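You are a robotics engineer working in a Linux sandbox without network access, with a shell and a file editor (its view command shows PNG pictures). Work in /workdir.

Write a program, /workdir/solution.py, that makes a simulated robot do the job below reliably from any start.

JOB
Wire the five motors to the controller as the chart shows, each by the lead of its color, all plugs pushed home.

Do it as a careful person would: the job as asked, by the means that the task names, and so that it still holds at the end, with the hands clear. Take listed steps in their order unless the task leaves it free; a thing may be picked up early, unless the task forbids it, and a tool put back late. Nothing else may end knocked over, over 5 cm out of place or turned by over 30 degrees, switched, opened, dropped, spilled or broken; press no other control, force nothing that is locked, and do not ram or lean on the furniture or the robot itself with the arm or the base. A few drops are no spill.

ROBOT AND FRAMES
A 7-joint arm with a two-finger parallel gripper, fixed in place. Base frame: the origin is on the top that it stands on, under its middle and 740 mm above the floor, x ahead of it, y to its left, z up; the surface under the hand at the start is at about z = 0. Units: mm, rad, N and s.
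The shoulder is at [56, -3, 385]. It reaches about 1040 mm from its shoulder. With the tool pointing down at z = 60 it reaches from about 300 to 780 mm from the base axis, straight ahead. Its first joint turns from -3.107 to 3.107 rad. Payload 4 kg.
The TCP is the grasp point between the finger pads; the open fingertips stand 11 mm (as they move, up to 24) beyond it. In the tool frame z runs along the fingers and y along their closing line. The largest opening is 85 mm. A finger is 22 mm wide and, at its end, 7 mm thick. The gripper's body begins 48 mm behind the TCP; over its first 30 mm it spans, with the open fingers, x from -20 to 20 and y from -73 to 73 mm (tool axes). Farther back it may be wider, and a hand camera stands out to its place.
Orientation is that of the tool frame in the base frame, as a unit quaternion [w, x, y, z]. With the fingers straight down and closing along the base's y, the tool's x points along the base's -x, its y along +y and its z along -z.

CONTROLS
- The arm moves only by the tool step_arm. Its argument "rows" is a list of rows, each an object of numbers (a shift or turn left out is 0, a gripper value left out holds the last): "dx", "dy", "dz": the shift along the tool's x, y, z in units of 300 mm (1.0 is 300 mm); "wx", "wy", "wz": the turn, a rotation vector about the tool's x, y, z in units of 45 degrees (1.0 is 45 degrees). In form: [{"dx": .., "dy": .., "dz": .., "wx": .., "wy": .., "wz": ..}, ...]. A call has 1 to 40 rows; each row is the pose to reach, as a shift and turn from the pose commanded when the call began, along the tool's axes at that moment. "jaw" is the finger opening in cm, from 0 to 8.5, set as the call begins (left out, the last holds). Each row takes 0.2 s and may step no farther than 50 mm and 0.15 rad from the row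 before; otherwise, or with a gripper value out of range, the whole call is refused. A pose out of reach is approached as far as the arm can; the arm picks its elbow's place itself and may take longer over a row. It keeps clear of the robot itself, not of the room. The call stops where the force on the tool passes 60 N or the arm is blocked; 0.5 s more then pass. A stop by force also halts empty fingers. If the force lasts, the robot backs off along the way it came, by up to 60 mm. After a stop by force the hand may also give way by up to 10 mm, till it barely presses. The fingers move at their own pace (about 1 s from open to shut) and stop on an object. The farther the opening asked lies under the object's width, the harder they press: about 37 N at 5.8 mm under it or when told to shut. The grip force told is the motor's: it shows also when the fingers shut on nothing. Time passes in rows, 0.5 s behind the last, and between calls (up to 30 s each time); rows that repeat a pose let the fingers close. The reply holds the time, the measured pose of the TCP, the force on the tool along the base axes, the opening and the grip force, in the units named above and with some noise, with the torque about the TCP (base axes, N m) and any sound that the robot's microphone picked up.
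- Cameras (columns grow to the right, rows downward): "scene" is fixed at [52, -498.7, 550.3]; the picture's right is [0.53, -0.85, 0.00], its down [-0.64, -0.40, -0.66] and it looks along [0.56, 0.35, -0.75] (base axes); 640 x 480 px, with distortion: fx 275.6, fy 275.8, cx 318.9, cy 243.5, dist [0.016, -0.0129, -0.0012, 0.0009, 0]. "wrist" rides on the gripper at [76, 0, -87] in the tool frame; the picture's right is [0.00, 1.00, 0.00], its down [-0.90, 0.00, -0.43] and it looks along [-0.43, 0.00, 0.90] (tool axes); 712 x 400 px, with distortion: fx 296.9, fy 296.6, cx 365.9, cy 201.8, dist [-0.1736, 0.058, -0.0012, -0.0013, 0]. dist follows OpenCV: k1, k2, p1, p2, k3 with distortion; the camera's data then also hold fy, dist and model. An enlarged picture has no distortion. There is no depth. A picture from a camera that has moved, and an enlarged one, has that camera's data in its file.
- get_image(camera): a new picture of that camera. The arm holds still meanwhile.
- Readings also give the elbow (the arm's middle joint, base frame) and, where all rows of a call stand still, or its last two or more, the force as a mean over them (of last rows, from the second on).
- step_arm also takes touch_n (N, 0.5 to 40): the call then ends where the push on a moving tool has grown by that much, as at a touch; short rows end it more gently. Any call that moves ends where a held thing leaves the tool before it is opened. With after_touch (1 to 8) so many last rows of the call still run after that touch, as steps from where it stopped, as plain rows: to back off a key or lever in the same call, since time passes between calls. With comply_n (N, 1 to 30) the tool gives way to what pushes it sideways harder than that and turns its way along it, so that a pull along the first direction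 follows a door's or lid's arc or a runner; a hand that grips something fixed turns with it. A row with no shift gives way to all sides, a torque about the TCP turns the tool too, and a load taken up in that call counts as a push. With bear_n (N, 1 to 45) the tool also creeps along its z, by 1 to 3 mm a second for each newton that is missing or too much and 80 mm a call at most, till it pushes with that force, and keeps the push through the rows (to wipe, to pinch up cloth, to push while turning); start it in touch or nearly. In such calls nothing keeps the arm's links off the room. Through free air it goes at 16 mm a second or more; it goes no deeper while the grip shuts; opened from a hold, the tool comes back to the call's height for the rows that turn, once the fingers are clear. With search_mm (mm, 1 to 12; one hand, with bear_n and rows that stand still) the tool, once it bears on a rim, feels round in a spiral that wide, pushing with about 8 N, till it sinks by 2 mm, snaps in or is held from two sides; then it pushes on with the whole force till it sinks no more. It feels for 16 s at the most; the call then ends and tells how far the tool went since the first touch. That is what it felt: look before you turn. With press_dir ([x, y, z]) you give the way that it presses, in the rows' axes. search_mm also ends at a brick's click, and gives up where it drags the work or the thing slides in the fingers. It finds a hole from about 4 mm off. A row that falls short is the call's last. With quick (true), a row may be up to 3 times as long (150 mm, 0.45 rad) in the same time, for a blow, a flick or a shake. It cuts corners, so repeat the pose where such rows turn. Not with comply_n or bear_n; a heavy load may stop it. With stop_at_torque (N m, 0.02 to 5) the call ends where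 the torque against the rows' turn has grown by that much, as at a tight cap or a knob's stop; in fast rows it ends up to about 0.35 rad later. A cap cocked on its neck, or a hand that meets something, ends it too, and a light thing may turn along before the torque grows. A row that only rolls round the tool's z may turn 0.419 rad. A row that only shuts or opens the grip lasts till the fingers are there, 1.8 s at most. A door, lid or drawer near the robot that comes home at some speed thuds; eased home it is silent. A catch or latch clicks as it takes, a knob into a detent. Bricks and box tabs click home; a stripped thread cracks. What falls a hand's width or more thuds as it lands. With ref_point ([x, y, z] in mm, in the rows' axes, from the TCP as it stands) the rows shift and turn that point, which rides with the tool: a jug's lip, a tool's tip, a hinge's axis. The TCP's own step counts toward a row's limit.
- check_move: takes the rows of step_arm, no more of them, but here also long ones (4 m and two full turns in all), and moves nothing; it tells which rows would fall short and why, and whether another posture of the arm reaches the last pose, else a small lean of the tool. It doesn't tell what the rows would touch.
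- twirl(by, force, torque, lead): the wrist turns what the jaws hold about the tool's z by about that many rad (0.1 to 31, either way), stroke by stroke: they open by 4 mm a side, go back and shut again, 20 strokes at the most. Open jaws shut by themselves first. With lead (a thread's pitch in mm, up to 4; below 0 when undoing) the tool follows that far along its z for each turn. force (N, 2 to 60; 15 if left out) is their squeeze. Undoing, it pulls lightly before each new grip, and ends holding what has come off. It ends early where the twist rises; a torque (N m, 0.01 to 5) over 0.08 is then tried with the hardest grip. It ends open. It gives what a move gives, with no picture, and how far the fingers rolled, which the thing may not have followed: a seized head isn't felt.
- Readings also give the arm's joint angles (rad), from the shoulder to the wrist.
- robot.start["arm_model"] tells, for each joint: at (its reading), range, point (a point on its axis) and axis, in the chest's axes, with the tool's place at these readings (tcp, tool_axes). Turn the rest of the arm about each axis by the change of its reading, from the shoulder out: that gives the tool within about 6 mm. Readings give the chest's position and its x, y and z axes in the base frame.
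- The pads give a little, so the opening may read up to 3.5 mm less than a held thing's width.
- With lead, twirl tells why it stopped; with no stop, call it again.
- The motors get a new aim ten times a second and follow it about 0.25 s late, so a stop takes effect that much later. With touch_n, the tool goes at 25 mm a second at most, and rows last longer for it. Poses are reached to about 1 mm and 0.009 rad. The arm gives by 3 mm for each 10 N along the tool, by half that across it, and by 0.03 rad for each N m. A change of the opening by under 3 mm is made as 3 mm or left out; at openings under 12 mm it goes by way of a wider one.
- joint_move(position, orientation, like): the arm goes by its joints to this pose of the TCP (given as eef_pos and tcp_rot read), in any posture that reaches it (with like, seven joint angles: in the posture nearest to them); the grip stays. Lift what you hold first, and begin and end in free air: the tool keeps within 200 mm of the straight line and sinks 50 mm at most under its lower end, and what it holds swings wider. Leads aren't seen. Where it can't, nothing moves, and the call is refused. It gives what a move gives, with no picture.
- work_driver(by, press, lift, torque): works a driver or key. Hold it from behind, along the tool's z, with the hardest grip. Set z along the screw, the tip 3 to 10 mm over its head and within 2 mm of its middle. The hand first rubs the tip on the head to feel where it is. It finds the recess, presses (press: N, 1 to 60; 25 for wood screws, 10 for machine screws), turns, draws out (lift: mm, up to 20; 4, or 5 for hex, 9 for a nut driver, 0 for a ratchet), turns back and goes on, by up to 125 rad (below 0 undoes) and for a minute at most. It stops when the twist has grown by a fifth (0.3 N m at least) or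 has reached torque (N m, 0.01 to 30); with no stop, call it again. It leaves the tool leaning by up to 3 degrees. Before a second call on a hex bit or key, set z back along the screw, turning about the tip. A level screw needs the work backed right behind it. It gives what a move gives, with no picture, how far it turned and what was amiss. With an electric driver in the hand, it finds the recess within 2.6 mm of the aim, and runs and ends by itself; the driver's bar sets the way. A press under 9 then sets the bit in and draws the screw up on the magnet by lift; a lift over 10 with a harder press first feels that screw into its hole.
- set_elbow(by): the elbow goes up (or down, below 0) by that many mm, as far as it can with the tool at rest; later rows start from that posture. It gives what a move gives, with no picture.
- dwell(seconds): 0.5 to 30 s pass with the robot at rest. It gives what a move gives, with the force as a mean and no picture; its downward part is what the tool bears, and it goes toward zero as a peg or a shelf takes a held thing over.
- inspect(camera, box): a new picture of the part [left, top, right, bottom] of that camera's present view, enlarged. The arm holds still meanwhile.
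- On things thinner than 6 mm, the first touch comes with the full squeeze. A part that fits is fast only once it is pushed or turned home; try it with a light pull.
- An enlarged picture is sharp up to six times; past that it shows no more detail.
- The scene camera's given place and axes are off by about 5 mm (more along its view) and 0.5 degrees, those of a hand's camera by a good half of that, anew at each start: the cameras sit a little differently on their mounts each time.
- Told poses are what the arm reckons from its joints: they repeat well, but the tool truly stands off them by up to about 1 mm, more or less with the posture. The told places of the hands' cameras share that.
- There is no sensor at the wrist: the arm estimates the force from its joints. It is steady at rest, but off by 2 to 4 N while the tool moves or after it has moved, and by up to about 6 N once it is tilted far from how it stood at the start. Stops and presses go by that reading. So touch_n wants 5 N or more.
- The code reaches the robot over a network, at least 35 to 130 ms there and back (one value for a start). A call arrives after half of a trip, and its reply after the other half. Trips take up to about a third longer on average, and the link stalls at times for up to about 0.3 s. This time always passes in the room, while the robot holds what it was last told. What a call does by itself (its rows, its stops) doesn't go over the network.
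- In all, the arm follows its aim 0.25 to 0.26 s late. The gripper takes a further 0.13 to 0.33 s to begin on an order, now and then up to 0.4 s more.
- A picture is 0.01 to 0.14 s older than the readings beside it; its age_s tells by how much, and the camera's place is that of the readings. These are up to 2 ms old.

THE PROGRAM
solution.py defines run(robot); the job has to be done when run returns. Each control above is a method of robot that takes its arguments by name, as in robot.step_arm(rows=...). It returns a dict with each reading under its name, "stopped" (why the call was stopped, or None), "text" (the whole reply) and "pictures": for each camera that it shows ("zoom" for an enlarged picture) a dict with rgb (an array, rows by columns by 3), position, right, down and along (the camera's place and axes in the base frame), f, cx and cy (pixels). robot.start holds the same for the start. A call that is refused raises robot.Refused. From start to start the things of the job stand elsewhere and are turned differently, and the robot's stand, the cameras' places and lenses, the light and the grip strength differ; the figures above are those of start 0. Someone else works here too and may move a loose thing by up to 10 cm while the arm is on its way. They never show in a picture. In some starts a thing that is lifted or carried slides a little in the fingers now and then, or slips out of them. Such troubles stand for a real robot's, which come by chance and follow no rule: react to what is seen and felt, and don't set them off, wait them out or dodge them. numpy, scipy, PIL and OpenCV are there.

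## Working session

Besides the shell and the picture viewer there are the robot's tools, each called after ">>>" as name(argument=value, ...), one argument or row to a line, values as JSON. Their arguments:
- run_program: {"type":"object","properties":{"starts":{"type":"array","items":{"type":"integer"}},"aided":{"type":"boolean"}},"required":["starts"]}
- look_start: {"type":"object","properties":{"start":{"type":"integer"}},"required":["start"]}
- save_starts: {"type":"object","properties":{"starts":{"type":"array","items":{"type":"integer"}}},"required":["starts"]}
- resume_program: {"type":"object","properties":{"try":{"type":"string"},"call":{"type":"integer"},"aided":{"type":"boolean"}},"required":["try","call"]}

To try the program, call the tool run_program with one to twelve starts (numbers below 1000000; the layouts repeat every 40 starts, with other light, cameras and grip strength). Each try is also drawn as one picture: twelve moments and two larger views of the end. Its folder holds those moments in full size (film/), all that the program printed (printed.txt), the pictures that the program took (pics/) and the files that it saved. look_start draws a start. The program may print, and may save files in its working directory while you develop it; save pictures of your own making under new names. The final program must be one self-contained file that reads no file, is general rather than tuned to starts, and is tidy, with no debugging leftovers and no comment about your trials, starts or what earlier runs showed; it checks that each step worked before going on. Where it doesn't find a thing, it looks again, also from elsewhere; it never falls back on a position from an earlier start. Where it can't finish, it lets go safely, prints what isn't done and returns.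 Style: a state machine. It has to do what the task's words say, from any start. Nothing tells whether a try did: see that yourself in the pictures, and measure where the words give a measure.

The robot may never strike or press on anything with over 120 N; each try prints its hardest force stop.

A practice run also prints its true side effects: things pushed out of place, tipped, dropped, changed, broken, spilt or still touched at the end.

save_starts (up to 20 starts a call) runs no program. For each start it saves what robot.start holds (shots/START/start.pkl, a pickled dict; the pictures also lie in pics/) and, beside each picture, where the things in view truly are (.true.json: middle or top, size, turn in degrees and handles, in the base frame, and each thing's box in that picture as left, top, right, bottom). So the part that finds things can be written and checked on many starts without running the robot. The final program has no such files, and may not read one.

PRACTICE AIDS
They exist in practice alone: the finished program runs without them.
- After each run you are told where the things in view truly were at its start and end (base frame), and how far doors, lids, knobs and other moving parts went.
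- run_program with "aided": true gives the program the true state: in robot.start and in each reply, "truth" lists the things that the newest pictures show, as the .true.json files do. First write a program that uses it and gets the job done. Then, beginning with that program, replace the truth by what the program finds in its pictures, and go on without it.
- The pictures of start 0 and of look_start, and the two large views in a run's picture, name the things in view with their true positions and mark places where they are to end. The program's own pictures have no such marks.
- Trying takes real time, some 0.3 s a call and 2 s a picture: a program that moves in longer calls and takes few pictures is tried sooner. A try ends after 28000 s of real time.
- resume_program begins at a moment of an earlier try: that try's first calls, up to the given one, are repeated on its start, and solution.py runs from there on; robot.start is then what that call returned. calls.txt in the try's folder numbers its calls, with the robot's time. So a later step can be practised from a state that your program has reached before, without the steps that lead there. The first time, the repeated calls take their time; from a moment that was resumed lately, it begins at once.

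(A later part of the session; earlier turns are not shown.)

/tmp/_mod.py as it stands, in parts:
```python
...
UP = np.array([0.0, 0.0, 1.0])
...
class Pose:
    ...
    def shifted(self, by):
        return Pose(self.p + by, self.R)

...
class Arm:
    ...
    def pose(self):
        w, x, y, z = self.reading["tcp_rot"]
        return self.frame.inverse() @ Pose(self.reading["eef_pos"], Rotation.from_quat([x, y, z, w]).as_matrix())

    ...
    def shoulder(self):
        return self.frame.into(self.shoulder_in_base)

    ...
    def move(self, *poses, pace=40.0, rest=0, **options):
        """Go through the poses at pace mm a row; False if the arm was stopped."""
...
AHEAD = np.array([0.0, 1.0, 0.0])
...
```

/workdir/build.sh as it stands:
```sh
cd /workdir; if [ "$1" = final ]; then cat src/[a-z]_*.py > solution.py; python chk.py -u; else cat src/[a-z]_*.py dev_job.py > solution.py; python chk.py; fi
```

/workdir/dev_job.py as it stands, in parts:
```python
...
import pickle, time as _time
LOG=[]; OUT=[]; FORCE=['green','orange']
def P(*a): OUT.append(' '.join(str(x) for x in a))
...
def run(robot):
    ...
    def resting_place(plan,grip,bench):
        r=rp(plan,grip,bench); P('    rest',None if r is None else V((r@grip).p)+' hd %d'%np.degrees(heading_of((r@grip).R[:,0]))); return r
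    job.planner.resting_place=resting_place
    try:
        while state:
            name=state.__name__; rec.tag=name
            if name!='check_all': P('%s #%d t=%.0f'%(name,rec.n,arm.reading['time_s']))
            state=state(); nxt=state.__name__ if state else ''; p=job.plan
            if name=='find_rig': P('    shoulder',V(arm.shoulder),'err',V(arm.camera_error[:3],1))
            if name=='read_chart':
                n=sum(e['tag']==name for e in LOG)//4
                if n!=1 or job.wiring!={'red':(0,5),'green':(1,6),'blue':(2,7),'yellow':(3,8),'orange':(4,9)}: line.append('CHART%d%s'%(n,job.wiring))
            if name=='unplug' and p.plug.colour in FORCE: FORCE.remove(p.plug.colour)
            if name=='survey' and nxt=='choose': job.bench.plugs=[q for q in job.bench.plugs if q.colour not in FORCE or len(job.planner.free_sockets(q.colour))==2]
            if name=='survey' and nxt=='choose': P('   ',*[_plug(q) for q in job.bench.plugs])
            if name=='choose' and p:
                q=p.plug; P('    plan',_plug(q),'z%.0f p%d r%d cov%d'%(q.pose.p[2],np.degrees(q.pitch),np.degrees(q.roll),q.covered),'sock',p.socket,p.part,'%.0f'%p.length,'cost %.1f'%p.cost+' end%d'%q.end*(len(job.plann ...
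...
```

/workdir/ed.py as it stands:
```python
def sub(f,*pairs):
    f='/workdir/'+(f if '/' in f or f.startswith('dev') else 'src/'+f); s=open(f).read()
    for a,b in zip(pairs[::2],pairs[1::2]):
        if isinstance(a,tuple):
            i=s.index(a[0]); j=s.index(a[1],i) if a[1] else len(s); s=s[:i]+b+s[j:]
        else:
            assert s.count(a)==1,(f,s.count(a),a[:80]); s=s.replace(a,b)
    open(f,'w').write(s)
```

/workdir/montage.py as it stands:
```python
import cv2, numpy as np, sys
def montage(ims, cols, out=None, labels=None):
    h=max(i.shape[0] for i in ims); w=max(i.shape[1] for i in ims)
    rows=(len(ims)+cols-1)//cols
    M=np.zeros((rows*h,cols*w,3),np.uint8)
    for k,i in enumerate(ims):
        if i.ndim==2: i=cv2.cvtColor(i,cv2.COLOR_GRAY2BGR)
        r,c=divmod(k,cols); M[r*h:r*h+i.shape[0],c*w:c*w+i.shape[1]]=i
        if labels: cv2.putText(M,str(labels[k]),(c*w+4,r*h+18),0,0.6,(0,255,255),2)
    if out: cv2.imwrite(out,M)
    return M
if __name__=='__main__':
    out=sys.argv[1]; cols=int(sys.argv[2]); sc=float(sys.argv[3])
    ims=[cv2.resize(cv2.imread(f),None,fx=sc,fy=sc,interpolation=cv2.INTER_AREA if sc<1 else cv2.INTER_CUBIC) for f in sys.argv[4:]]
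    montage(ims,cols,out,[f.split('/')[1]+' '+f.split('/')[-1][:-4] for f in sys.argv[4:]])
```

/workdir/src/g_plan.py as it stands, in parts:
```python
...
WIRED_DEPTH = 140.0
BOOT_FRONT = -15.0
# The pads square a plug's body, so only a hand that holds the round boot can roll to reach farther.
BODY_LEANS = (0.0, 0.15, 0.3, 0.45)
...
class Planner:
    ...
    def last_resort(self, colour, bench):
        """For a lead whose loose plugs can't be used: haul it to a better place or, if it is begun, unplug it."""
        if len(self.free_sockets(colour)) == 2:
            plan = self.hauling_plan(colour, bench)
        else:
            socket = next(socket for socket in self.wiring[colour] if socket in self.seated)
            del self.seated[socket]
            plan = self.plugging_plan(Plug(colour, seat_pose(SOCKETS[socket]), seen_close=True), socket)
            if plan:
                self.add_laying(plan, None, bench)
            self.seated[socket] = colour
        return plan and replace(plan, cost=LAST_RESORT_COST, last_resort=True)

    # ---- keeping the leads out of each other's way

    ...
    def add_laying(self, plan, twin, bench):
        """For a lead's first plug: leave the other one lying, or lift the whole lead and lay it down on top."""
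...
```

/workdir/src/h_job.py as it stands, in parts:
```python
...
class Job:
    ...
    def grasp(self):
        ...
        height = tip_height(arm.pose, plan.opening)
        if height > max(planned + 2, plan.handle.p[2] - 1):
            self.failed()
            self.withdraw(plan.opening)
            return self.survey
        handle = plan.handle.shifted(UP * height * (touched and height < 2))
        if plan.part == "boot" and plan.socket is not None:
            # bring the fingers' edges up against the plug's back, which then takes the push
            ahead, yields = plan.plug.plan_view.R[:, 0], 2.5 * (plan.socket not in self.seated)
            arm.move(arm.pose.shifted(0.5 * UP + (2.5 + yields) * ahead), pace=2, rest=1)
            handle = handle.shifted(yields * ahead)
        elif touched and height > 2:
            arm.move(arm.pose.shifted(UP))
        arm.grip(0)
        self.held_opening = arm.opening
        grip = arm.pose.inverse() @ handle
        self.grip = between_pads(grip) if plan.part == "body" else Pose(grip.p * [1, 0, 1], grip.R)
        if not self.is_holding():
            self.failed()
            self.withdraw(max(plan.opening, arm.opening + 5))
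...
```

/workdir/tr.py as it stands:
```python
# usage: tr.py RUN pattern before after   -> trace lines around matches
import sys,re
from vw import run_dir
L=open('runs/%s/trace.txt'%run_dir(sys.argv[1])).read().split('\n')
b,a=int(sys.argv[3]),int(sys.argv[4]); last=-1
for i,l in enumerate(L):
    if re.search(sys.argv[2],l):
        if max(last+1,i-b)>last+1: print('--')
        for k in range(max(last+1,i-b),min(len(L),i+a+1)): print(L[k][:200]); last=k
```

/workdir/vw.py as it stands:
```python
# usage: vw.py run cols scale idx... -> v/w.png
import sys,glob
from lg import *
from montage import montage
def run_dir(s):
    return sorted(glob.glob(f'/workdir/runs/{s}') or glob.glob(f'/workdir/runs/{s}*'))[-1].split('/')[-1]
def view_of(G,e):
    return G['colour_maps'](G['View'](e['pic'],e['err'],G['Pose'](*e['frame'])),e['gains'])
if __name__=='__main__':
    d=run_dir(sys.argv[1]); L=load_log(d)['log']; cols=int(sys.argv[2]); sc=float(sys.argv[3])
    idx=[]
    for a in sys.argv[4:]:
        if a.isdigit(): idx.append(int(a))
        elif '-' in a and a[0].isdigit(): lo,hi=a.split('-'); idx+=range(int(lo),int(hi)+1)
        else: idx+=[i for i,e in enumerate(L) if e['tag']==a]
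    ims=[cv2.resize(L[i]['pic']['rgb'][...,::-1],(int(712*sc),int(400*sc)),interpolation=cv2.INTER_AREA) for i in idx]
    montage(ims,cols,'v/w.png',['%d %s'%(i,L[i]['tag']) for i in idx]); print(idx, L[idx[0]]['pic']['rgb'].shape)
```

```bash
cd /workdir && python - <<'E'
from ed import sub
sub('g_plan.py', """            if plan:
                self.add_laying(plan, None, bench)
""", """            if plan:
                # this plug can't give way, so fingers meant for its boot come down well behind its body
                back = -BOOT_ADVANCE * AHEAD * (plan.part == "boot")
                plan = replace(plan, tool=plan.tool.shifted(back), handle=plan.handle.shifted(back))
                self.add_laying(plan, None, bench)
""",
"BOOT_FRONT = -15.0\n", "BOOT_FRONT, BOOT_ADVANCE = -15.0, 5.0\n")
sub('h_job.py', """            ahead, yields = plan.plug.plan_view.R[:, 0], 2.5 * (plan.socket not in self.seated)
            arm.move(arm.pose.shifted(0.5 * UP + (2.5 + yields) * ahead), pace=2, rest=1)
            handle = handle.shifted(yields * ahead)
""", """            advance = BOOT_ADVANCE * plan.plug.plan_view.R[:, 0]
            arm.move(arm.pose.shifted(0.5 * UP + advance), pace=2, rest=1)
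            handle = handle.shifted(advance / 2)
""")
s=open('dev_job.py').read()
s=s.replace("FORCE=['green','orange']","FORCE=[]")
s=s.replace("            if name=='find_rig': P(","            if name=='find_rig' and np.abs(arm.shoulder[:2]-[-460,37]).max()<2: FORCE.append('orange')\n            if name=='find_rig': P(")
open('dev_job.py','w').write(s)
E
sh build.sh; cp -r src old/src_026
```

```text
ok 1914 lines
```

>>> run_program(
  starts=[21,19,14,2,18,24],
)

```text
start 21: the program ran to its end; ended at 895 s after 485 calls; force stops 0; side effects: none; picture: runs/026_start21/film.png
truly, at the start (base frame, mm): red motor lead middle [625.0, -268.0, 2.0]; red plug middle [656.0, -179.0, 6.0], turned -38.0 degrees; red plug middle [703.0, -216.0, 6.0], turned -38.0 degrees; green motor lead middle [333.0, -186.0, 3.0]; green plug middle [327.0, -92.0, 6.0], turned -15.0 degrees; green plug middle [385.0, -107.0, 6.0], turned -15.0 degrees; blue motor lead middle [834.0, -187.0, 3.0]; blue plug middle [861.0, -97.0, 6.0], turned -35.0 degrees; blue plug middle [910.0, -132.0, 6.0], turned -35.0 degrees; yellow motor lead middle [171.0, -156.0, 3.0]; yellow plug middle [179.0, -62.0, 6.0], turned -24.0 degrees; yellow plug middle [234.0, -87.0, 6.0], turned -24.0 degrees; orange motor lead middle [486.0, -232.0, 3.0]; orange plug middle [487.0, -138.0, 6.0], turned -19.0 degrees; orange plug middle [544.0, -158.0, 6.0], turned -19.0 degrees
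truly, at the end (base frame, mm): red motor lead middle [380.0, -139.0, 17.0]; red plug middle [310.0, -59.0, 34.0], turned 0.0 degrees; red plug middle [444.0, -48.0, 34.0], turned 0.0 degrees; green motor lead middle [429.0, -140.0, 15.0]; green plug middle [375.0, -59.0, 34.0], turned 0.0 degrees; green plug middle [482.0, -48.0, 34.0], turned 0.0 degrees; blue motor lead middle [591.0, -139.0, 14.0]; blue plug middle [521.0, -48.0, 34.0], turned 2.0 degrees; blue plug middle [665.0, -59.0, 34.0], turned 0.0 degrees; yellow motor lead middle [643.0, -137.0, 14.0]; yellow plug middle [558.0, -48.0, 34.0], turned 0.0 degrees; yellow plug middle [730.0, -59.0, 33.0], turned -1.0 degrees; orange motor lead middle [691.0, -132.0, 13.0]; orange plug middle [596.0, -48.0, 34.0], turned 1.0 degrees; orange plug middle [795.0, -59.0, 34.0], turned 0.0 degrees
g1 g6 r0^ r5 o9b^!lin o4 o4^U o9bv o9bv o9b y8^ y3 b2b^ b7 | seated 10 cpu 96 elbow 379 J2 short 0

start 19: the program ran to its end; ended at 911 s after 474 calls; force stops 0; side effects: none; picture: runs/026_start19/film.png
truly, at the start (base frame, mm): red motor lead middle [654.0, -214.0, 3.0]; red plug middle [643.0, -121.0, 6.0], turned -12.0 degrees; red plug middle [701.0, -133.0, 6.0], turned -12.0 degrees; green motor lead middle [381.0, -269.0, 3.0]; green plug middle [352.0, -180.0, 6.0], turned -1.0 degrees; green plug middle [412.0, -181.0, 6.0], turned -1.0 degrees; blue motor lead middle [955.0, -129.0, 3.0]; blue plug middle [879.0, -73.0, 6.0], turned 35.0 degrees; blue plug middle [928.0, -39.0, 6.0], turned 35.0 degrees; yellow motor lead middle [283.0, -223.0, 3.0]; yellow plug middle [244.0, -147.0, 6.0], turned 20.0 degrees; yellow plug middle [301.0, -126.0, 6.0], turned 20.0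 degrees; orange motor lead middle [531.0, -251.0, 3.0]; orange plug middle [513.0, -159.0, 6.0], turned -8.0 degrees; orange plug middle [573.0, -167.0, 6.0], turned -8.0 degrees; wiring chart middle [467.0, 205.0, 133.0], turned -15.0 degrees
truly, at the end (base frame, mm): red motor lead middle [380.0, -189.0, 17.0]; red plug middle [310.0, -109.0, 34.0], turned 0.0 degrees; red plug middle [444.0, -98.0, 34.0], turned 0.0 degrees; green motor lead middle [431.0, -189.0, 14.0]; green plug middle [375.0, -109.0, 34.0], turned 1.0 degrees; green plug middle [482.0, -98.0, 34.0], turned 0.0 degrees; blue motor lead middle [591.0, -189.0, 20.0]; blue plug middle [665.0, -109.0, 34.0], turned 180.0 degrees; blue plug middle [520.0, -98.0, 35.0], turned 180.0 degrees; yellow motor lead middle [632.0, -185.0, 14.0]; yellow plug middle [558.0, -98.0, 34.0], turned 0.0 degrees; yellow plug middle [730.0, -109.0, 34.0], turned 0.0 degrees; orange motor lead middle [690.0, -183.0, 15.0]; orange plug middle [597.0, -100.0, 35.0], turned 4.0 degrees; orange plug middle [794.0, -109.0, 35.0], turned -2.0 degrees
g6!lif g1^ g6 r0^ r5 o4^~ o9bv o9b y3^ y8++ bH b7^ b2 | seated 10 cpu 85 elbow 339 J2 short 0

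start 14: the program ran to its end; ended at 742 s after 397 calls; force stops 0; side effects: none; picture: runs/026_start14/film.png
truly, at the start (base frame, mm): red motor lead middle [669.0, -264.0, 3.0]; red plug middle [684.0, -171.0, 6.0], turned -28.0 degrees; red plug middle [737.0, -199.0, 6.0], turned -28.0 degrees; green motor lead middle [534.0, -284.0, 3.0]; green plug middle [459.0, -228.0, 6.0], turned 34.0 degrees; green plug middle [509.0, -194.0, 6.0], turned 34.0 degrees; blue motor lead middle [877.0, -246.0, 3.0]; blue plug middle [819.0, -173.0, 6.0], turned 20.0 degrees; blue plug middle [876.0, -153.0, 6.0], turned 20.0 degrees; yellow motor lead middle [198.0, -157.0, 3.0]; yellow plug middle [212.0, -64.0, 6.0], turned -27.0 degrees; yellow plug middle [265.0, -92.0, 6.0], turned -27.0 degrees; orange motor lead middle [666.0, -201.0, 8.0]; orange plug middle [617.0, -112.0, 6.0], turned 2.0 degrees; orange plug middle [677.0, -110.0, 6.0], turned 2.0 degrees
truly, at the end (base frame, mm): red motor lead middle [427.0, -190.0, 16.0]; red plug middle [360.0, -109.0, 34.0], turned 1.0 degrees; red plug middle [494.0, -98.0, 34.0], turned 0.0 degrees; green motor lead middle [481.0, -190.0, 15.0]; green plug middle [425.0, -109.0, 34.0], turned 0.0 degrees; green plug middle [532.0, -98.0, 34.0], turned 0.0 degrees; blue motor lead middle [641.0, -188.0, 14.0]; blue plug middle [570.0, -98.0, 34.0], turned 1.0 degrees; blue plug middle [715.0, -109.0, 34.0], turned 0.0 degrees; yellow motor lead middle [690.0, -186.0, 17.0]; yellow plug middle [608.0, -98.0, 34.0], turned 1.0 degrees; yellow plug middle [780.0, -109.0, 35.0], turned 0.0 degrees; orange motor lead middle [747.0, -185.0, 21.0]; orange plug middle [646.0, -98.0, 34.0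], turned 1.0 degrees; orange plug middle [844.0, -109.0, 35.0], turned -2.0 degrees; wiring chart middle [589.0, 138.0, 133.0], turned -4.0 degrees
g6 g1 r5^ rB! r0 b2b^ b7 o4^ o9b yB y3^ y8b | seated 10 cpu 74 elbow 357 J3 short 0

start 2: the program ran to its end; ended at 992 s after 516 calls; force stops 0; side effects: none; picture: runs/026_start2/film.png
truly, at the start (base frame, mm): red motor lead middle [550.0, 343.0, 4.0]; red plug middle [488.0, 412.0, 6.0], turned 24.0 degrees; red plug middle [542.0, 437.0, 6.0], turned 23.0 degrees; green motor lead middle [399.0, 124.0, 3.0]; green plug middle [345.0, 200.0, 6.0], turned 16.0 degrees; green plug middle [403.0, 218.0, 6.0], turned 16.0 degrees; blue motor lead middle [676.0, 455.0, 3.0]; blue plug middle [608.0, 519.0, 6.0], turned 28.0 degrees; blue plug middle [661.0, 547.0, 6.0], turned 28.0 degrees; yellow motor lead middle [359.0, 53.0, 4.0]; yellow plug middle [279.0, 104.0, 6.0], turned 39.0 degrees; yellow plug middle [327.0, 140.0, 6.0], turned 39.0 degrees; orange motor lead middle [510.0, 292.0, 3.0]; orange plug middle [420.0, 311.0, 6.0], turned 59.0 degrees; orange plug middle [447.0, 363.0, 7.0], turned 58.0 degrees; wiring chart middle [311.0, 536.0, 133.0], turned 36.0 degrees
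truly, at the end (base frame, mm): red motor lead middle [367.0, 169.0, 17.0]; red plug middle [261.0, 178.0, 34.0], turned 46.0 degrees; red plug middle [347.0, 280.0, 34.0], turned 44.0 degrees; green motor lead middle [404.0, 205.0, 15.0]; green plug middle [307.0, 224.0, 34.0], turned 47.0 degrees; green plug middle [376.0, 306.0, 33.0], turned 45.0 degrees; blue motor lead middle [510.0, 316.0, 12.0]; blue plug middle [402.0, 334.0, 34.0], turned 46.0 degrees; blue plug middle [511.0, 429.0, 34.0], turned 44.0 degrees; yellow motor lead middle [549.0, 357.0, 14.0]; yellow plug middle [428.0, 361.0, 34.0], turned 46.0 degrees; yellow plug middle [557.0, 475.0, 34.0], turned 44.0 degrees; orange motor lead middle [584.0, 397.0, 19.0]; orange plug middle [603.0, 521.0, 34.0], turned -135.0 degrees; orange plug middle [455.0, 388.0, 34.0], turned -134.0 degrees; wiring chart middle [311.0, 536.0, 133.0], turned 36.0 degrees
g6 g1 r5^ rB r0 b2^ b7 oM y3^ y8 oC o4^+ o9b!lin o9bv o9b~ P9 | seated 10 cpu 102 elbow 375 J2 short 0

start 18: the program ran to its end; ended at 708 s after 392 calls; force stops 0; side effects: none; picture: runs/026_start18/film.png
truly, at the start (base frame, mm): red motor lead middle [409.0, 204.0, 3.0]; red plug middle [467.0, 130.0, 6.0], turned -160.0 degrees; red plug middle [410.0, 110.0, 6.0], turned -160.0 degrees; green motor lead middle [635.0, 188.0, 3.0]; green plug middle [675.0, 103.0, 6.0], turned -174.0 degrees; green plug middle [615.0, 96.0, 6.0], turned -174.0 degrees; blue motor lead middle [208.0, 177.0, 3.0]; blue plug middle [223.0, 85.0, 6.0], turned 171.0 degrees; blue plug middle [164.0, 94.0, 6.0], turned 171.0 degrees; yellow motor lead middle [854.0, 148.0, 3.0]; yellow plug middle [929.0, 92.0, 6.0], turned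 -146.0 degrees; yellow plug middle [879.0, 58.0, 6.0], turned -146.0 degrees; orange motor lead middle [520.0, 154.0, 3.0]; orange plug middle [546.0, 69.0, 6.0], turned -171.0 degrees; orange plug middle [487.0, 59.0, 6.0], turned -171.0 degrees; wiring chart middle [559.0, -165.0, 133.0], turned 175.0 degrees
truly, at the end (base frame, mm): red motor lead middle [718.0, 139.0, 17.0]; red plug middle [790.0, 59.0, 35.0], turned -179.0 degrees; red plug middle [656.0, 48.0, 34.0], turned 179.0 degrees; green motor lead middle [670.0, 141.0, 15.0]; green plug middle [725.0, 59.0, 34.0], turned -180.0 degrees; green plug middle [618.0, 48.0, 34.0], turned 179.0 degrees; blue motor lead middle [512.0, 138.0, 14.0]; blue plug middle [580.0, 48.0, 34.0], turned -180.0 degrees; blue plug middle [435.0, 59.0, 34.0], turned 180.0 degrees; yellow motor lead middle [458.0, 137.0, 18.0]; yellow plug middle [542.0, 48.0, 34.0], turned -180.0 degrees; yellow plug middle [370.0, 59.0, 34.0], turned 180.0 degrees; orange motor lead middle [416.0, 133.0, 16.0]; orange plug middle [504.0, 48.0, 34.0], turned -180.0 degrees; orange plug middle [305.0, 59.0, 34.0], turned 179.0 degrees; wiring chart middle [559.0, -165.0, 133.0], turned 175.0 degrees
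g6 g1 r0^ rM r5b o4^ o9 b2^ b7 yC y8^ y3 | seated 10 cpu 73 elbow 418 J5 short 0

start 24: the program ran to its end; ended at 603 s after 337 calls; force stops 0; side effects: none; picture: runs/026_start24/film.png
truly, at the start (base frame, mm): red motor lead middle [652.0, -210.0, 3.0]; red plug middle [578.0, -152.0, 6.0], turned 34.0 degrees; red plug middle [628.0, -119.0, 6.0], turned 34.0 degrees; green motor lead middle [400.0, -221.0, 5.0]; green plug middle [344.0, -157.0, 6.0], turned 23.0 degrees; green plug middle [381.0, -126.0, 6.0], turned 28.0 degrees; blue motor lead middle [861.0, -153.0, 3.0]; blue plug middle [806.0, -76.0, 6.0], turned 17.0 degrees; blue plug middle [864.0, -59.0, 6.0], turned 17.0 degrees; yellow motor lead middle [209.0, -202.0, 3.0]; yellow plug middle [147.0, -132.0, 6.0], turned 23.0 degrees; yellow plug middle [202.0, -108.0, 6.0], turned 23.0 degrees; orange motor lead middle [437.0, -209.0, 3.0]; orange plug middle [453.0, -104.0, 6.0], turned -26.0 degrees; orange plug middle [513.0, -159.0, 6.0], turned -32.0 degrees
truly, at the end (base frame, mm): red motor lead middle [328.0, -139.0, 17.0]; red plug middle [260.0, -59.0, 34.0], turned 1.0 degrees; red plug middle [394.0, -48.0, 34.0], turned 0.0 degrees; green motor lead middle [381.0, -140.0, 15.0]; green plug middle [325.0, -59.0, 34.0], turned 0.0 degrees; green plug middle [432.0, -48.0, 34.0], turned -1.0 degrees; blue motor lead middle [539.0, -138.0, 15.0]; blue plug middle [470.0, -48.0, 34.0], turned 0.0 degrees; blue plug middle [615.0, -59.0, 34.0], turned 0.0 degrees; yellow motor lead middle [589.0, -136.0, 14.0]; yellow plug middle [508.0, -48.0, 34.0], turned 0.0 degrees; yellow plug middle [680.0, -59.0, 34.0], turned 0.0 degrees; orange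 motor lead middle [644.0, -133.0, 14.0]; orange plug middle [546.0, -48.0, 34.0], turned 1.0 degrees; orange plug middle [745.0, -59.0, 34.0], turned -1.0 degrees; wiring chart middle [534.0, 216.0, 133.0], turned -18.0 degrees
g1 g6 r5^ r0 o9^ o4 y3^ y8 b2b^ b7 | seated 10 cpu 59 elbow 435 J2 short 0
```

```bash
cd /workdir && python tr.py 026_start19 "plan o" 0 14 | cut -c1-230 | head -120; grep -n "gap" runs/026_start19/trace.txt
```

```text
--
    plan o[-7 -72]82 z6 p-1 r2 cov0 sock 4 body 0 cost 16.1 end-1 lean/roll [-2 0] tip 4 snag 0.0 reach 481 lay [276 -149] 159
look_closely #167 t=319 p51 p52 p53
    close 0.77 [-6.9 -72.4 6.0]
choose #173 t=330
    plan o[-7 -72]82 z6 p0 r0 cov0 sock 4 body 0 cost 16.2 end-1 lean/roll [9 0] tip 0 snag 1.1 reach 496 lay [276 -149] 159
grasp #173 t=330
    #177 [-7.2 -79.2 28.7] F [0 -0 3] 26.8 r12: T
    jaw 18.0
lift #179 t=342 p54
    held [-4.1 0.8 25.4][0.1 8.1 0.1] 0.94 18.0 prior [-3.9 0.0 24.6][0.0 8.5 -0.0]
carry #181 t=345
line_up #184 t=368 p55
    held [-5.0 1.0 25.6][0.3 8.0 0.0] 0.94 18.0 prior [-4.1 0.8 25.4][0.1 8.1 0.1]
    socket [-0.6 0.3 0.6]
push #186 t=370
    press 8N/-4.1 20N/-2.2 29N/-0.9 30N/0.7 29N/2.3 31N/2.4 34N/5.2 2N/5.3 jaw 18.0
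    #196 [76.3 -14.1 60.2] F [0 -0 2] 18.0 r5: T
check_seat #198 t=390 p56
    gap 4 1.1
--
    plan o[219 -115]30 z6 p-2 r-2 cov0 sock 9 boot 0 cost 2.1 lean/roll [-2 -12] tip -0 snag 0.0 reach 652
look_closely #214 t=408 p64 p65 p66
    close 0.81 [217.7 -115.3 7.2]
choose #220 t=418
    plan o[218 -115]29 z7 p0 r0 cov0 sock 9 boot 0 cost 1.9 lean/roll [-1 -8] tip 0 snag 0.0 reach 660
grasp #220 t=418
    #224 [194.7 -126.1 26.6] F [1 -1 1] 14.0 r13: T
    jaw 7.6
lift #226 t=432 p67
    boot [0.0 3.5] 7.6
carry #228 t=435
line_up #229 t=438 p68
    boot [0.0 0.0] 7.6
    socket [0.3 0.9 1.7]
push #231 t=440
    press 8N/-4.9 19N/-4.9 32N/-5.2 30N/-5.4 28N/-4.7 -1N/-5.6 STOP stopped in row 5: the arm was blocked; the commanded pose is 0N/-5.8 jaw 7.6
lay_down #241 t=457
    rest [155 -70 9] hd 58
survey #246 t=478 p69 p70 p71
--
    plan o[154 -67]74 z6 p-4 r3 cov0 sock 9 boot 0 cost 3.2 lean/roll [-4 -6] tip 0 snag 0.0 reach 603
look_closely #252 t=486 p72 p73 p74
    close 0.69 [154.0 -67.7 5.8]
choose #258 t=496
    plan o[154 -68]74 z6 p-5 r0 cov0 sock 9 boot 0 cost 3.2 lean/roll [-6 -9] tip 0 snag 0.0 reach 582
grasp #258 t=496
    #262 [145.7 -89.8 27.5] F [1 1 1] 14.0 r13: T
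    jaw 7.6
lift #264 t=509 p75
    boot [0.0 0.0] 7.6
carry #266 t=513
line_up #267 t=515 p76
    boot [-0.0 -4.5] 7.2
    socket [0.5 1.0 1.7]
push #269 t=517
    press 9N/-6.1 18N/-4.0 25N/-0.0 snap 2N/0.3 jaw 7.2
survey #276 t=529 p77 p78 p79
    y[-219 -43]107 y[-276 -62]110 b[408 50]124 b[359 16]124
choose #282 t=536
114:    gap 4 1.1
116:    gap 1 0.0
118:    gap 0 -0.1
120:    gap 6 0.6
122:    gap 5 0.9
277:    gap 2 -0.2
279:    gap 3 -0.3
281:    gap 4 1.7
283:    gap 7 -1.6
285:    gap 8 -2.4
287:    gap 9 -3.2
289:    gap 1 0.3
291:    gap 0 0.3
293:    gap 6 0.7
295:    gap 5 1.2
```

```bash
cd /workdir && grep -h -B3 "press " runs/026_start*/trace.txt | grep -v "^push\|^--" | grep -B2 "press" | grep -v "^--" | awk '/held|boot/{h=$0} /socket/{s=$0} /press/{print substr(h,1,60) " |" s " |" $0}' | sed 's/  */ /g' | cut -c1-220
```

```text
 held [-4.3 0.6 18.4][-0.1 -0.5 -0.1] 0.89 18.0 prior [-3 | socket [-0.3 0.0 0.0] | press 16N/-5.9 20N/-6.0 21N/-0.1 snap 0N/0.1 jaw 18.0
 held [-4.6 0.5 20.8][-0.0 7.8 -0.1] 1.00 18.0 prior [-4. | socket [-0.2 -0.0 0.0] | press 12N/-6.0 16N/0.0 snap -0N/-0.1 jaw 18.0
 held [-6.1 0.4 23.4][-0.3 16.7 0.0] 0.99 18.0 prior [-5. | socket [0.1 0.0 0.1] | press 16N/-6.7 22N/-6.7 20N/-0.3 snap 2N/-0.1 jaw 18.0
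 held [-5.1 0.3 20.3][-0.3 7.1 0.1] 0.94 18.0 prior [-4.6 | socket [-0.1 0.1 0.1] | press 11N/-4.8 15N/-0.1 snap -0N/0.0 jaw 18.0
 boot [0.0 0.0] 7.6 | socket [0.0 0.0 0.1] | press 9N/-5.2 15N/0.0 snap -0N/0.2 jaw 7.6
 held [-4.3 0.6 18.1][0.0 -1.2 -0.2] 1.00 18.0 prior [-3. | socket [-0.1 0.2 0.2] | press 8N/-5.3 17N/0.1 snap 0N/0.4 jaw 18.0
 held [-5.0 0.3 21.0][0.0 7.5 -0.2] 0.94 18.0 prior [-5.1 | socket [0.0 0.1 0.1] | press 11N/-6.0 18N/-3.9 28N/-3.6 25N/0.4 snap 1N/0.9 jaw 18.0
 boot [0.2 -1.3] 7.6 | socket [-0.4 0.3 0.3] | press 8N/-5.9 17N/-1.6 snap 1N/-1.4 jaw 7.6
 held [-4.8 0.2 21.0][-0.2 7.6 0.1] 1.00 18.0 prior [-4.7 | socket [-0.1 0.1 0.1] | press 10N/-5.4 16N/0.3 snap 3N/0.4 jaw 18.0
 boot [0.0 0.0] 7.6 | socket [-0.2 0.1 0.2] | press 8N/-6.5 17N/-4.3 24N/-0.4 snap 0N/-0.3 jaw 7.6
 held [-3.4 0.5 18.5][0.3 -0.2 -0.1] 0.88 18.0 prior [-3. | socket [-0.0 -0.5 -0.6] | press 10N/-6.7 14N/-0.9 snap 1N/-0.8 jaw 18.0
 held [-5.7 0.4 21.0][0.1 8.0 -0.6] 0.91 18.0 prior [-5.5 | socket [-0.2 0.0 0.1] | press 11N/-6.2 15N/-0.5 snap 1N/-0.4 jaw 18.0
 held [-4.4 0.5 20.7][0.3 8.1 -0.2] 0.94 18.0 prior [-4.0 | socket [-0.4 -0.1 -0.1] | press 10N/-6.1 14N/-0.4 snap 0N/-0.4 jaw 18.0
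 boot [-0.0 -0.2] 7.5 | socket [0.1 -0.4 -0.6] | press 11N/-7.7 20N/-7.7 23N/-1.7 snap 1N/-1.6 jaw 7.5
 held [-4.9 0.4 20.8][-0.1 7.7 -0.6] 0.94 18.0 prior [-4. | socket [-0.4 0.3 0.4] | press 12N/-5.4 21N/-5.1 24N/0.8 snap 0N/0.9 jaw 18.0
 held [-5.2 -0.0 20.8][0.3 7.5 -0.2] 0.96 18.0 prior [-4. | socket [-0.3 0.5 0.9] | press 12N/-2.4 15N/0.8 snap 0N/1.0 jaw 18.0
 held [-4.4 0.5 22.5][-0.0 16.6 -0.4] 0.92 18.0 prior [-4 | socket [-0.5 0.1 0.3] | press 10N/-6.1 15N/-0.5 snap 1N/-0.5 jaw 18.0
 held [-3.3 0.5 22.8][0.0 7.4 -0.6] 1.00 18.0 prior [-2.5 | socket [-0.4 0.3 0.5] | press 13N/-5.5 15N/0.1 snap 0N/0.2 jaw 18.0
 held [-3.7 0.5 18.3][0.3 -5.1 -0.2] 0.91 18.0 prior [-3. | socket [-0.4 0.5 0.6] | press 16N/-4.4 17N/-0.0 snap 3N/0.1 jaw 18.0
 held [-3.6 0.4 25.2][-0.2 8.3 -0.4] 0.98 18.0 prior [-3. | socket [-0.4 0.1 0.2] | press 12N/-6.2 19N/-4.2 23N/0.1 snap 1N/0.3 jaw 18.0
 held [-4.7 0.9 21.8][-0.2 8.1 -0.6] 0.94 18.0 prior [-4. | socket [-0.7 0.1 0.2] | press 12N/-4.6 19N/-2.4 24N/1.5 snap 2N/1.5 jaw 18.0
 held [-3.9 1.2 22.7][1.5 0.8 -0.4] 0.89 18.0 prior [-4.5 | socket [-0.7 -0.1 -0.2] | press 15N/-4.5 15N/-0.5 snap 1N/-0.3 jaw 18.0
 held [-6.1 0.9 20.4][0.3 6.5 -0.3] 1.00 18.0 prior [-5.7 | socket [-0.9 -0.1 -0.1] | press 12N/-4.6 17N/-0.3 snap 1N/-0.2 jaw 18.0
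 held [-2.3 1.1 19.1][0.4 1.9 0.4] 0.96 18.0 prior [-3.0 | socket [-0.8 -0.2 -0.3] | press 15N/-3.8 16N/-0.5 snap 1N/-0.4 jaw 18.0
 held [-5.0 1.0 25.6][0.3 8.0 0.0] 0.94 18.0 prior [-4.1 | socket [-0.6 0.3 0.6] | press 8N/-4.1 20N/-2.2 29N/-0.9 30N/0.7 29N/2.3 31N/2.4 34N/5.2 2N/5.3 jaw 18.0
 boot [0.0 0.0] 7.6 | socket [0.3 0.9 1.7] | press 8N/-4.9 19N/-4.9 32N/-5.2 30N/-5.4 28N/-4.7 -1N/-5.6 STOP stopped in row 5: the arm was blocked; the commanded pose is 0N/-5.8 jaw 7.6
 boot [-0.0 -4.5] 7.2 | socket [0.5 1.0 1.7] | press 9N/-6.1 18N/-4.0 25N/-0.0 snap 2N/0.3 jaw 7.2
 held [-3.4 1.2 21.5][-0.0 4.5 0.1] 1.00 18.0 prior [-3.8 | socket [-0.5 0.0 0.1] | press 10N/-5.0 15N/0.3 snap -1N/0.9 jaw 18.0
 held [-4.4 1.1 19.6][0.5 -9.3 -0.0] 0.98 18.0 prior [-3. | socket [0.2 1.1 1.5] | press 9N/-6.1 23N/-6.4 29N/-6.4 30N/-6.5 30N/-6.2 31N/-7.4 34N/-6.4 1N/-6.7 jaw 18.0
 held [-4.5 0.9 19.6][0.3 -7.0 0.0] 0.95 18.0 prior [-4.4 | socket None | press 8N/-4.6 21N/-4.7 30N/-4.7 31N/-5.0 32N/-4.3 31N/-5.8 35N/-4.6 3N/-4.5 jaw 18.0
 held [-4.1 0.7 20.3][0.2 -8.2 0.1] 1.00 18.0 prior [-4.5 | socket None | press 8N/-3.7 16N/-1.2 24N/2.5 snap 0N/2.5 jaw 18.0
 held [-3.6 0.8 21.6][0.2 18.5 -0.1] 1.00 18.0 prior [-2. | socket [0.1 0.1 0.2] | press 8N/-3.2 12N/2.5 snap 1N/2.7 jaw 18.0
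 held [-5.5 1.2 22.9][-3.8 -2.0 0.4] 0.93 18.4 prior [-5. | socket [-0.3 0.2 0.3] | press 11N/-5.1 22N/-5.0 30N/-3.9 25N/-0.8 27N/0.7 28N/2.0 snap -1N/3.3 jaw 18.4
 held [-4.2 0.1 19.1][-0.3 -0.5 0.1] 0.87 18.0 prior [-4. | socket [0.1 0.2 0.3] | press 9N/-0.9 snap 0N/-0.4 jaw 18.0
 held [-4.8 0.1 20.9][-0.0 7.7 0.1] 0.94 18.0 prior [-4.0 | socket [0.0 0.3 0.5] | press 12N/-3.4 15N/0.3 snap 1N/0.4 jaw 18.0
 held [-3.7 -0.1 22.9][-0.0 16.6 0.2] 0.98 18.0 prior [-4 | socket [0.3 0.3 0.7] | press 16N/-5.2 22N/-5.4 20N/0.6 snap 3N/0.8 jaw 18.0
 held [-5.1 0.3 21.1][0.2 7.3 -0.2] 0.94 18.0 prior [-5.1 | socket [-0.1 0.2 0.3] | press 12N/-3.7 14N/1.0 snap 3N/1.2 jaw 18.0
 held [-4.0 0.3 22.9][-0.3 14.6 -0.1] 0.96 18.0 prior [-3 | socket [0.1 0.1 0.2] | press 13N/-5.8 22N/-5.6 23N/-0.0 snap 0N/0.3 jaw 18.0
 held [-3.3 -0.2 18.6][-0.2 -0.7 -0.3] 0.98 18.0 prior [- | socket [0.1 -0.1 -0.1] | press 9N/-6.3 17N/-0.4 snap -0N/-0.2 jaw 18.0
 held [-4.3 0.1 21.0][-0.5 6.2 -0.1] 0.94 18.0 prior [-4. | socket [0.1 0.0 0.0] | press 10N/-5.6 18N/-3.7 24N/-0.2 snap 1N/-0.0 jaw 18.0
 held [-3.7 0.1 22.8][-0.3 -0.7 0.1] 0.93 18.0 prior [-3. | socket [0.0 -0.3 -0.4] | press 8N/-4.8 17N/-0.2 snap 1N/-0.1 jaw 18.0
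 held [-2.6 -0.0 24.2][0.8 16.0 -0.4] 0.69 18.3 prior [-3 | socket [0.2 0.1 0.1] | press 12N/-8.2 20N/-8.2 28N/-8.2 28N/-8.4 29N/-8.2 29N/-9.7 33N/-7.9 1N/-7.9 jaw 18.0
 held [-3.0 0.1 24.8][1.3 5.2 0.0] 0.95 18.0 prior [-2.6 | socket [0.3 0.1 0.2] | press 9N/-5.8 22N/-4.0 24N/0.2 snap -0N/0.3 jaw 18.0
 boot [0.0 1.2] 7.5 | socket [0.1 -0.3 -0.6] | press 7N/-6.6 21N/-6.7 31N/-6.3 29N/-6.3 27N/-6.2 -1N/-6.4 STOP stopped in row 6: the arm was blocked; the commanded pose is -1N/-7.8 jaw 7.5
 boot [0.0 0.0] 7.2 | socket [0.1 -0.3 -0.4] | press 9N/-7.5 18N/-6.3 28N/-5.7 28N/-5.3 28N/-5.1 28N/-5.7 -1N/-4.4 STOP stopped in row 3: the arm was blocked; the commanded pose is -2N/-4.5 jaw 7.5
 boot [0.0 0.0] 7.2 | socket [0.1 -0.3 -0.4] |press_home #484 t=952
 boot [0.0 0.0] 7.2 | socket [0.1 -0.3 -0.4] | press 7N/-6.2 16N/-3.7 27N/-0.9 snap -1N/-1.1 jaw 8.4
 held [-4.0 -0.3 21.4][-0.3 8.5 0.2] 1.00 18.1 prior [-3. | socket [0.1 0.1 0.2] | press 12N/-4.4 20N/0.5 snap 4N/0.5 jaw 18.1
 held [-5.0 -0.3 18.9][-0.3 -1.9 0.3] 0.86 18.1 prior [-4 | socket [0.1 0.4 0.5] | press 16N/-3.4 17N/0.3 snap 1N/0.2 jaw 18.1
 held [-3.3 -0.4 20.1][-0.2 4.3 -0.1] 1.00 18.1 prior [-2 | socket [0.2 0.2 0.3] | press 14N/-4.2 20N/-0.5 snap 3N/-0.5 jaw 18.1
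 held [-6.2 -0.5 21.6][-0.4 8.1 -0.0] 0.94 18.1 prior [-5 | socket [0.2 0.4 0.6] | press 20N/-4.3 14N/-0.1 33N/1.3 snap 2N/1.5 jaw 18.1
 held [-6.3 -0.1 21.5][-0.4 8.2 0.5] 0.98 18.1 prior [-6. | socket [-0.0 0.0 0.1] | press 12N/-6.3 19N/-2.5 27N/-0.4 snap 2N/-0.4 jaw 18.1
 held [-3.7 -0.4 19.8][-0.0 8.7 0.2] 0.94 18.1 prior [-3. | socket [0.3 -0.0 -0.0] | press 13N/-6.0 20N/-4.5 23N/0.1 snap 3N/0.2 jaw 18.1
 boot [-0.0 -0.9] 7.6 | socket [0.1 -0.5 -0.7] | press 16N/-10.8 20N/-11.1 28N/-10.6 31N/-10.4 29N/-9.9 2N/-12.5 STOP stopped in row 5: the arm was blocked; the commanded pose is 0N/-12.3 jaw 7.6
 boot [-0.0 0.4] 7.6 | socket [-0.1 -0.5 -0.8] | press 13N/-10.5 24N/-10.6 30N/-10.3 28N/-10.5 29N/-9.8 1N/-11.5 STOP stopped in row 5: the arm was blocked; the commanded pose is 2N/-11.3 jaw 7.6
 boot [-0.1 0.0] 7.6 | socket [0.1 -0.4 -0.7] | press 13N/-8.4 20N/-2.7 snap 4N/-2.6 jaw 7.6
 held [-3.4 -0.7 23.9][-0.0 20.3 0.7] 0.72 18.1 prior [-4 | socket [0.2 0.1 0.2] | press 12N/-8.4 23N/-5.1 28N/-4.1 snap 1N/-3.7 jaw 18.1
 held [-6.8 -0.3 21.3][-0.4 8.5 0.5] 1.00 18.1 prior [-6. | socket [0.2 0.1 0.2] | press 13N/-6.1 18N/-0.5 snap 3N/-0.5 jaw 18.1
 boot [0.0 0.0] 7.6 | socket [0.1 0.0 0.1] | press 16N/-7.2 20N/-4.7 28N/-2.5 snap 2N/-2.1 jaw 7.6
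 held [-3.9 -0.3 18.6][-0.2 -0.5 0.1] 1.00 18.1 prior [-3 | socket [-0.0 -0.2 -0.3] | press 10N/-4.7 18N/0.1 snap 2N/0.1 jaw 18.1
 held [-5.2 1.0 21.1][0.1 8.7 0.4] 0.98 17.9 prior [-4.8 | socket [-0.2 0.2 0.3] | press 16N/-4.9 17N/-3.5 27N/0.5 snap 2N/0.5 jaw 17.9
 held [-4.0 0.9 19.0][-0.3 -0.2 0.2] 0.86 17.9 prior [-4. | socket [-0.1 0.3 0.4] | press 15N/-3.3 17N/-0.1 snap 1N/-0.1 jaw 17.9
 held [-3.1 0.7 24.5][-0.3 24.2 0.2] 1.00 17.9 prior [-3. | socket [0.1 0.1 0.2] | press 16N/-5.5 26N/-5.5 20N/0.3 snap 1N/0.4 jaw 17.9
 held [-6.1 0.5 20.9][0.9 9.2 -0.3] 0.94 17.9 prior [-5.6 | socket [0.3 0.2 0.3] | press 11N/-3.8 17N/0.4 snap 1N/0.5 jaw 17.9
 held [-4.3 0.8 19.1][0.3 -0.9 0.2] 0.93 17.9 prior [-4.1 | socket [0.1 -0.3 -0.4] | press 10N/-6.7 22N/-6.5 23N/-0.8 snap 1N/-0.7 jaw 17.9
 held [-4.4 0.7 21.2][-0.4 8.1 0.1] 0.94 17.9 prior [-4.5 | socket [0.0 -0.0 -0.1] | press 13N/-6.0 15N/-0.2 snap 2N/-0.2 jaw 17.9
 held [-5.1 0.9 23.9][-0.2 16.3 0.2] 0.98 17.9 prior [-5. | socket [-0.0 0.1 0.2] | press 9N/-4.2 21N/0.1 snap 1N/0.3 jaw 17.9
 held [-4.4 0.9 19.1][0.2 1.4 0.1] 0.95 17.9 prior [-4.0 | socket [0.0 -0.2 -0.3] | press 10N/-5.9 16N/-0.4 snap 2N/-0.4 jaw 17.9
 boot [-0.0 1.2] 7.7 | socket [0.0 0.0 0.1] | press 11N/-5.0 20N/0.4 snap 1N/0.5 jaw 7.7
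 held [-4.6 0.8 19.0][-0.0 1.4 -0.4] 0.93 17.9 prior [-4. | socket [0.1 -0.1 -0.2] | press 11N/-6.1 15N/-2.8 27N/-0.4 snap 1N/-0.4 jaw 17.9
```

```bash
cd /workdir && sed -n 40,140p src/c_rig.py; cat lg.py; for r in runs/021_start* runs/026_start*; do echo -n "$r "; grep -h "^    gap" $r/trace.txt | tail -10 | sort -k2n | awk '{printf "%s:%s ",$2,$3}'; echo; done
```

```text
def match(view, looks, places):
    return sum(weight * sample(view.maps[name], view.project(placed(places, points))).mean(1)
               for name, weight, points in looks)


def climb(view, looks, place, steps):
    """Improve a match by searching ever finer grids of (mm, rad) steps."""
    offsets = grid(*[range(-3, 4)] * 3)
    for shift, angle in steps:
        places = place + offsets * [shift, shift, angle]
        scores = match(view, looks, places)
        place = places[scores.argmax()]
    return scores.max(), place


def find_rig(view):
    """Likely places of the rig as (score, pose), best first."""
    solid = cv2.blur(view.maps["teal"], (5, 5)) > 0.6
    pixels = np.argwhere(solid)[:, ::-1]
    if len(pixels) < 10:
        return []
    spots = view.at_height(pixels[::max(1, len(pixels) // 2000)], CONTROLLER_TOP)[:, :2]
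    cells = np.unique(np.round(spots[np.linalg.norm(spots, axis=1) < 950] / 14), axis=0) * 14
    if not len(cells):
        return []
    yaws = np.radians(np.arange(0, 360, 6))
    places = np.array([[x + 40 * np.sin(a), y - 40 * np.cos(a), a]
                       for x, y in cells[::len(cells) // 600 + 1] for a in yaws])
    scores = match(view, RIG_LOOKS, places)
    found = []
    for _ in range(8):
        start = places[scores.argmax()]
        near = (np.linalg.norm(places[:, :2] - start[:2], axis=1) < 35) & (abs(wrap(places[:, 2] - start[2])) < 0.3)
        scores[near] = -9
        score, place = climb(view, RIG_LOOKS, start, [(4, 0.02), (1.5, 0.007)])
        found.append((score, flat_pose(*place)))
    return sorted(found, key=lambda item: -item[0])


def find_socket(view, rig, socket, reach):
    """Pixel of the middle of a socket's dark mouth, looked for within reach mm, or None."""
    fine = 10
    half_w, half_h = np.round(SOCKET_HALF * fine).astype(int)
    pad = int(reach * fine) + 8
    xs, zs = np.meshgrid(np.arange(-half_w - pad, half_w + pad + 1), np.arange(-half_h - pad, half_h + pad + 1))
    pixels = view.project(rig.out(socket + np.stack([xs, 0 * xs, zs], -1) / fine))
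    grey = cv2.GaussianBlur(sample(view.rgb.astype(np.float32).mean(2), pixels), (0, 0), 1.3)
    seen = cv2.erode(view.inside(pixels).astype(np.uint8), np.ones((9, 9)))

    def sides(image, slack):
        across = cv2.blur(cv2.Sobel(image, -1, 1, 0) * seen, (1, 2 * half_h - 11)) / 8
        upward = cv2.blur(cv2.Sobel(image, -1, 0, 1) * seen, (2 * half_w - 11, 1)) / 8
        return [np.roll(cv2.dilate(sign * slope, np.ones((slack, slack))), -sign * half, axis)
                for slope, half, axis in ((across, half_w, 1), (upward, half_h, 0)) for sign in (-1, 1)]

    score = np.min(sides(np.log(grey + 10), 7), axis=0)[half_h + 8:-half_h - 8, half_w + 8:-half_w - 8]
    score = cv2.GaussianBlur(score, (0, 0), 1.5)
    if score.max() < 0.035:
        return None
    row, col = np.add(np.unravel_index(score.argmax(), score.shape), (half_h + 8, half_w + 8))
    left, right, bottom, top = sides(grey, 1)
    steps = np.arange(-6, 7)
    shifts = []
    for profile in (left[row, col + steps], right[row, col + steps], bottom[row + steps, col], top[row + steps, col]):
        peak = np.maximum(profile - 0.6 * profile.max(), 0) + 1e-9
        shifts.append(peak @ steps / peak.sum())
    offset = [xs[row, col] + np.mean(shifts[:2]), 0, zs[row, col] + np.mean(shifts[2:])]
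    return view.project(rig.out(socket + np.array(offset) / fine))


def calibrate(views, rig):
    """Fit the rig's pose and the camera's mount error to the sockets in these views.

    Returns the rig, the error and how many sightings agree with them."""
    state = np.r_[rig.p[:2], heading_of(rig.R[:, 0]), 0.0, np.zeros(6)]

    def apply(state):
        for view in views:
            view.correct(state[4:])
        return flat_pose(*state[:4])

    def misfit(state):
        rig = apply(state)
        misses = [(view.project(rig.out(socket)) - pixel) / scale for view, socket, pixel, scale in sightings]
        return np.r_[np.ravel(misses), state[3] / 4, state[4:7] / 25, state[7:] / 0.035]

    for reach, slack in ((11, 1.0), (3, 0.3)):
        rig = apply(state)
        sightings = [(view, socket, find_socket(view, rig, socket, reach), view.scale(rig.out(socket)))
                     for view in views for socket in SOCKETS if view.inside(view.project(rig.out(socket)), 20)]
        sightings = [item for item in sightings if item[2] is not None]
        if len(sightings) < 6:
            return rig, np.zeros(6), 0
        for loss in ("soft_l1", "cauchy"):
            state = least_squares(misfit, state, loss=loss, f_scale=slack,
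                                  x_scale=[1, 1, 0.005, 1, 1, 1, 1, 0.005, 0.005, 0.005]).x
    misses = np.linalg.norm(misfit(state)[:-7].reshape(-1, 2), axis=1)
    return apply(state), state[4:], int((misses < 0.6).sum())
import pickle, cv2, numpy as np, glob, sys
def load_src(*parts):
    g={}
    src=''.join(open(f).read() for p in parts for f in sorted(glob.glob(f'/workdir/src/{p}_*.py')))
    open('/tmp/_mod.py','w').write(src)
    exec(compile(src,'/tmp/_mod.py','exec'),g); return g
def load_log(d):
    L=pickle.load(open(f'/workdir/runs/{d}/log.pkl','rb'))
    for e in L['log']:
        if 'pic' in e: e['pic']['rgb']=cv2.imdecode(e['pic']['rgb'],1)
    return L
np.set_printoptions(suppress=True,linewidth=170)
def draw(G,v,pose,im,col=(255,255,255),k=1):
    pts,_,_=G['plug_outline'](v,pose,99)
    for p in v.project(pose.out(pts)): cv2.circle(im,tuple(np.round(((p+.5)*k-.5)*8).astype(int)),10,col,-1,cv2.LINE_AA,shift=3)
runs/021_start14 0:1.0 1:0.9 2:0.8 3:0.8 4:0.4 5:1.6 6:1.4 7:0.2 8:-0.2 9:0.1 
runs/021_start15 0:0.1 1:0.6 2:0.8 3:0.6 4:0.7 5:-0.2 6:0.1 7:0.5 8:1.6 9:1.4 
runs/021_start16 0:0.4 1:0.5 2:0.3 3:0.3 4:0.6 5:0.2 6:0.6 7:0.5 8:0.5 9:0.7 
runs/021_start17 0:0.5 1:0.8 2:0.5 3:0.4 4:0.4 5:0.5 6:0.4 7:0.8 8:0.8 9:0.9 
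runs/021_start18 0:0.9 1:1.0 2:0.4 3:0.2 4:0.1 5:2.1 6:1.5 7:-0.2 8:-0.6 9:-0.7 
runs/021_start19 
runs/021_start2 
runs/021_start20 0:0.4 1:0.5 2:0.5 3:0.7 4:0.7 5:0.3 6:0.4 7:0.6 8:0.6 9:1.0 
runs/021_start21 0:0.7 1:0.9 2:0.8 3:1.5 4:1.3 5:-0.1 6:0.2 7:1.4 8:1.7 9:2.4 
runs/021_start24 0:1.1 1:0.9 2:0.5 3:0.5 4:0.4 5:1.7 6:1.4 7:-0.1 8:-0.5 9:-0.7 
runs/021_start5 0:0.5 1:0.7 2:0.6 3:0.5 4:0.5 5:0.4 6:0.4 7:0.6 8:0.7 9:0.8 
runs/021_start7 0:0.5 1:0.6 2:0.2 3:0.9 4:0.4 5:1.2 6:0.8 7:0.1 8:0.3 9:-0.2 
runs/026_start14 0:0.7 1:0.8 2:0.6 3:0.5 4:0.4 5:1.5 6:1.0 7:0.5 8:-0.1 9:0.2 
runs/026_start18 0:1.1 1:0.9 2:0.5 3:0.4 4:0.4 5:2.2 6:1.6 7:-0.1 8:-0.2 9:-0.6 
runs/026_start19 0:0.3 1:0.3 2:-0.2 3:-0.3 4:1.7 5:1.2 6:0.7 7:-1.6 8:-2.4 9:-3.2 
runs/026_start2 0:0.2 1:2.4 2:0.8 3:0.9 4:1.0 5:0.2 6:0.7 7:1.1 8:1.3 9:1.6 
runs/026_start21 0:0.1 1:0.3 2:0.9 3:0.9 4:1.4 5:-0.7 6:-0.6 7:1.4 8:2.5 9:2.4 
runs/026_start24 0:0.6 1:0.8 2:0.5 3:0.8 4:0.9 5:0.3 6:0.3 7:0.9 8:1.2 9:1.5 
```

```bash
cd /workdir && python vw.py 026_start19 3 0.7 2 3 4 5 55 56
```

```text
[2, 3, 4, 5, 55, 56] (398, 712, 3)
```

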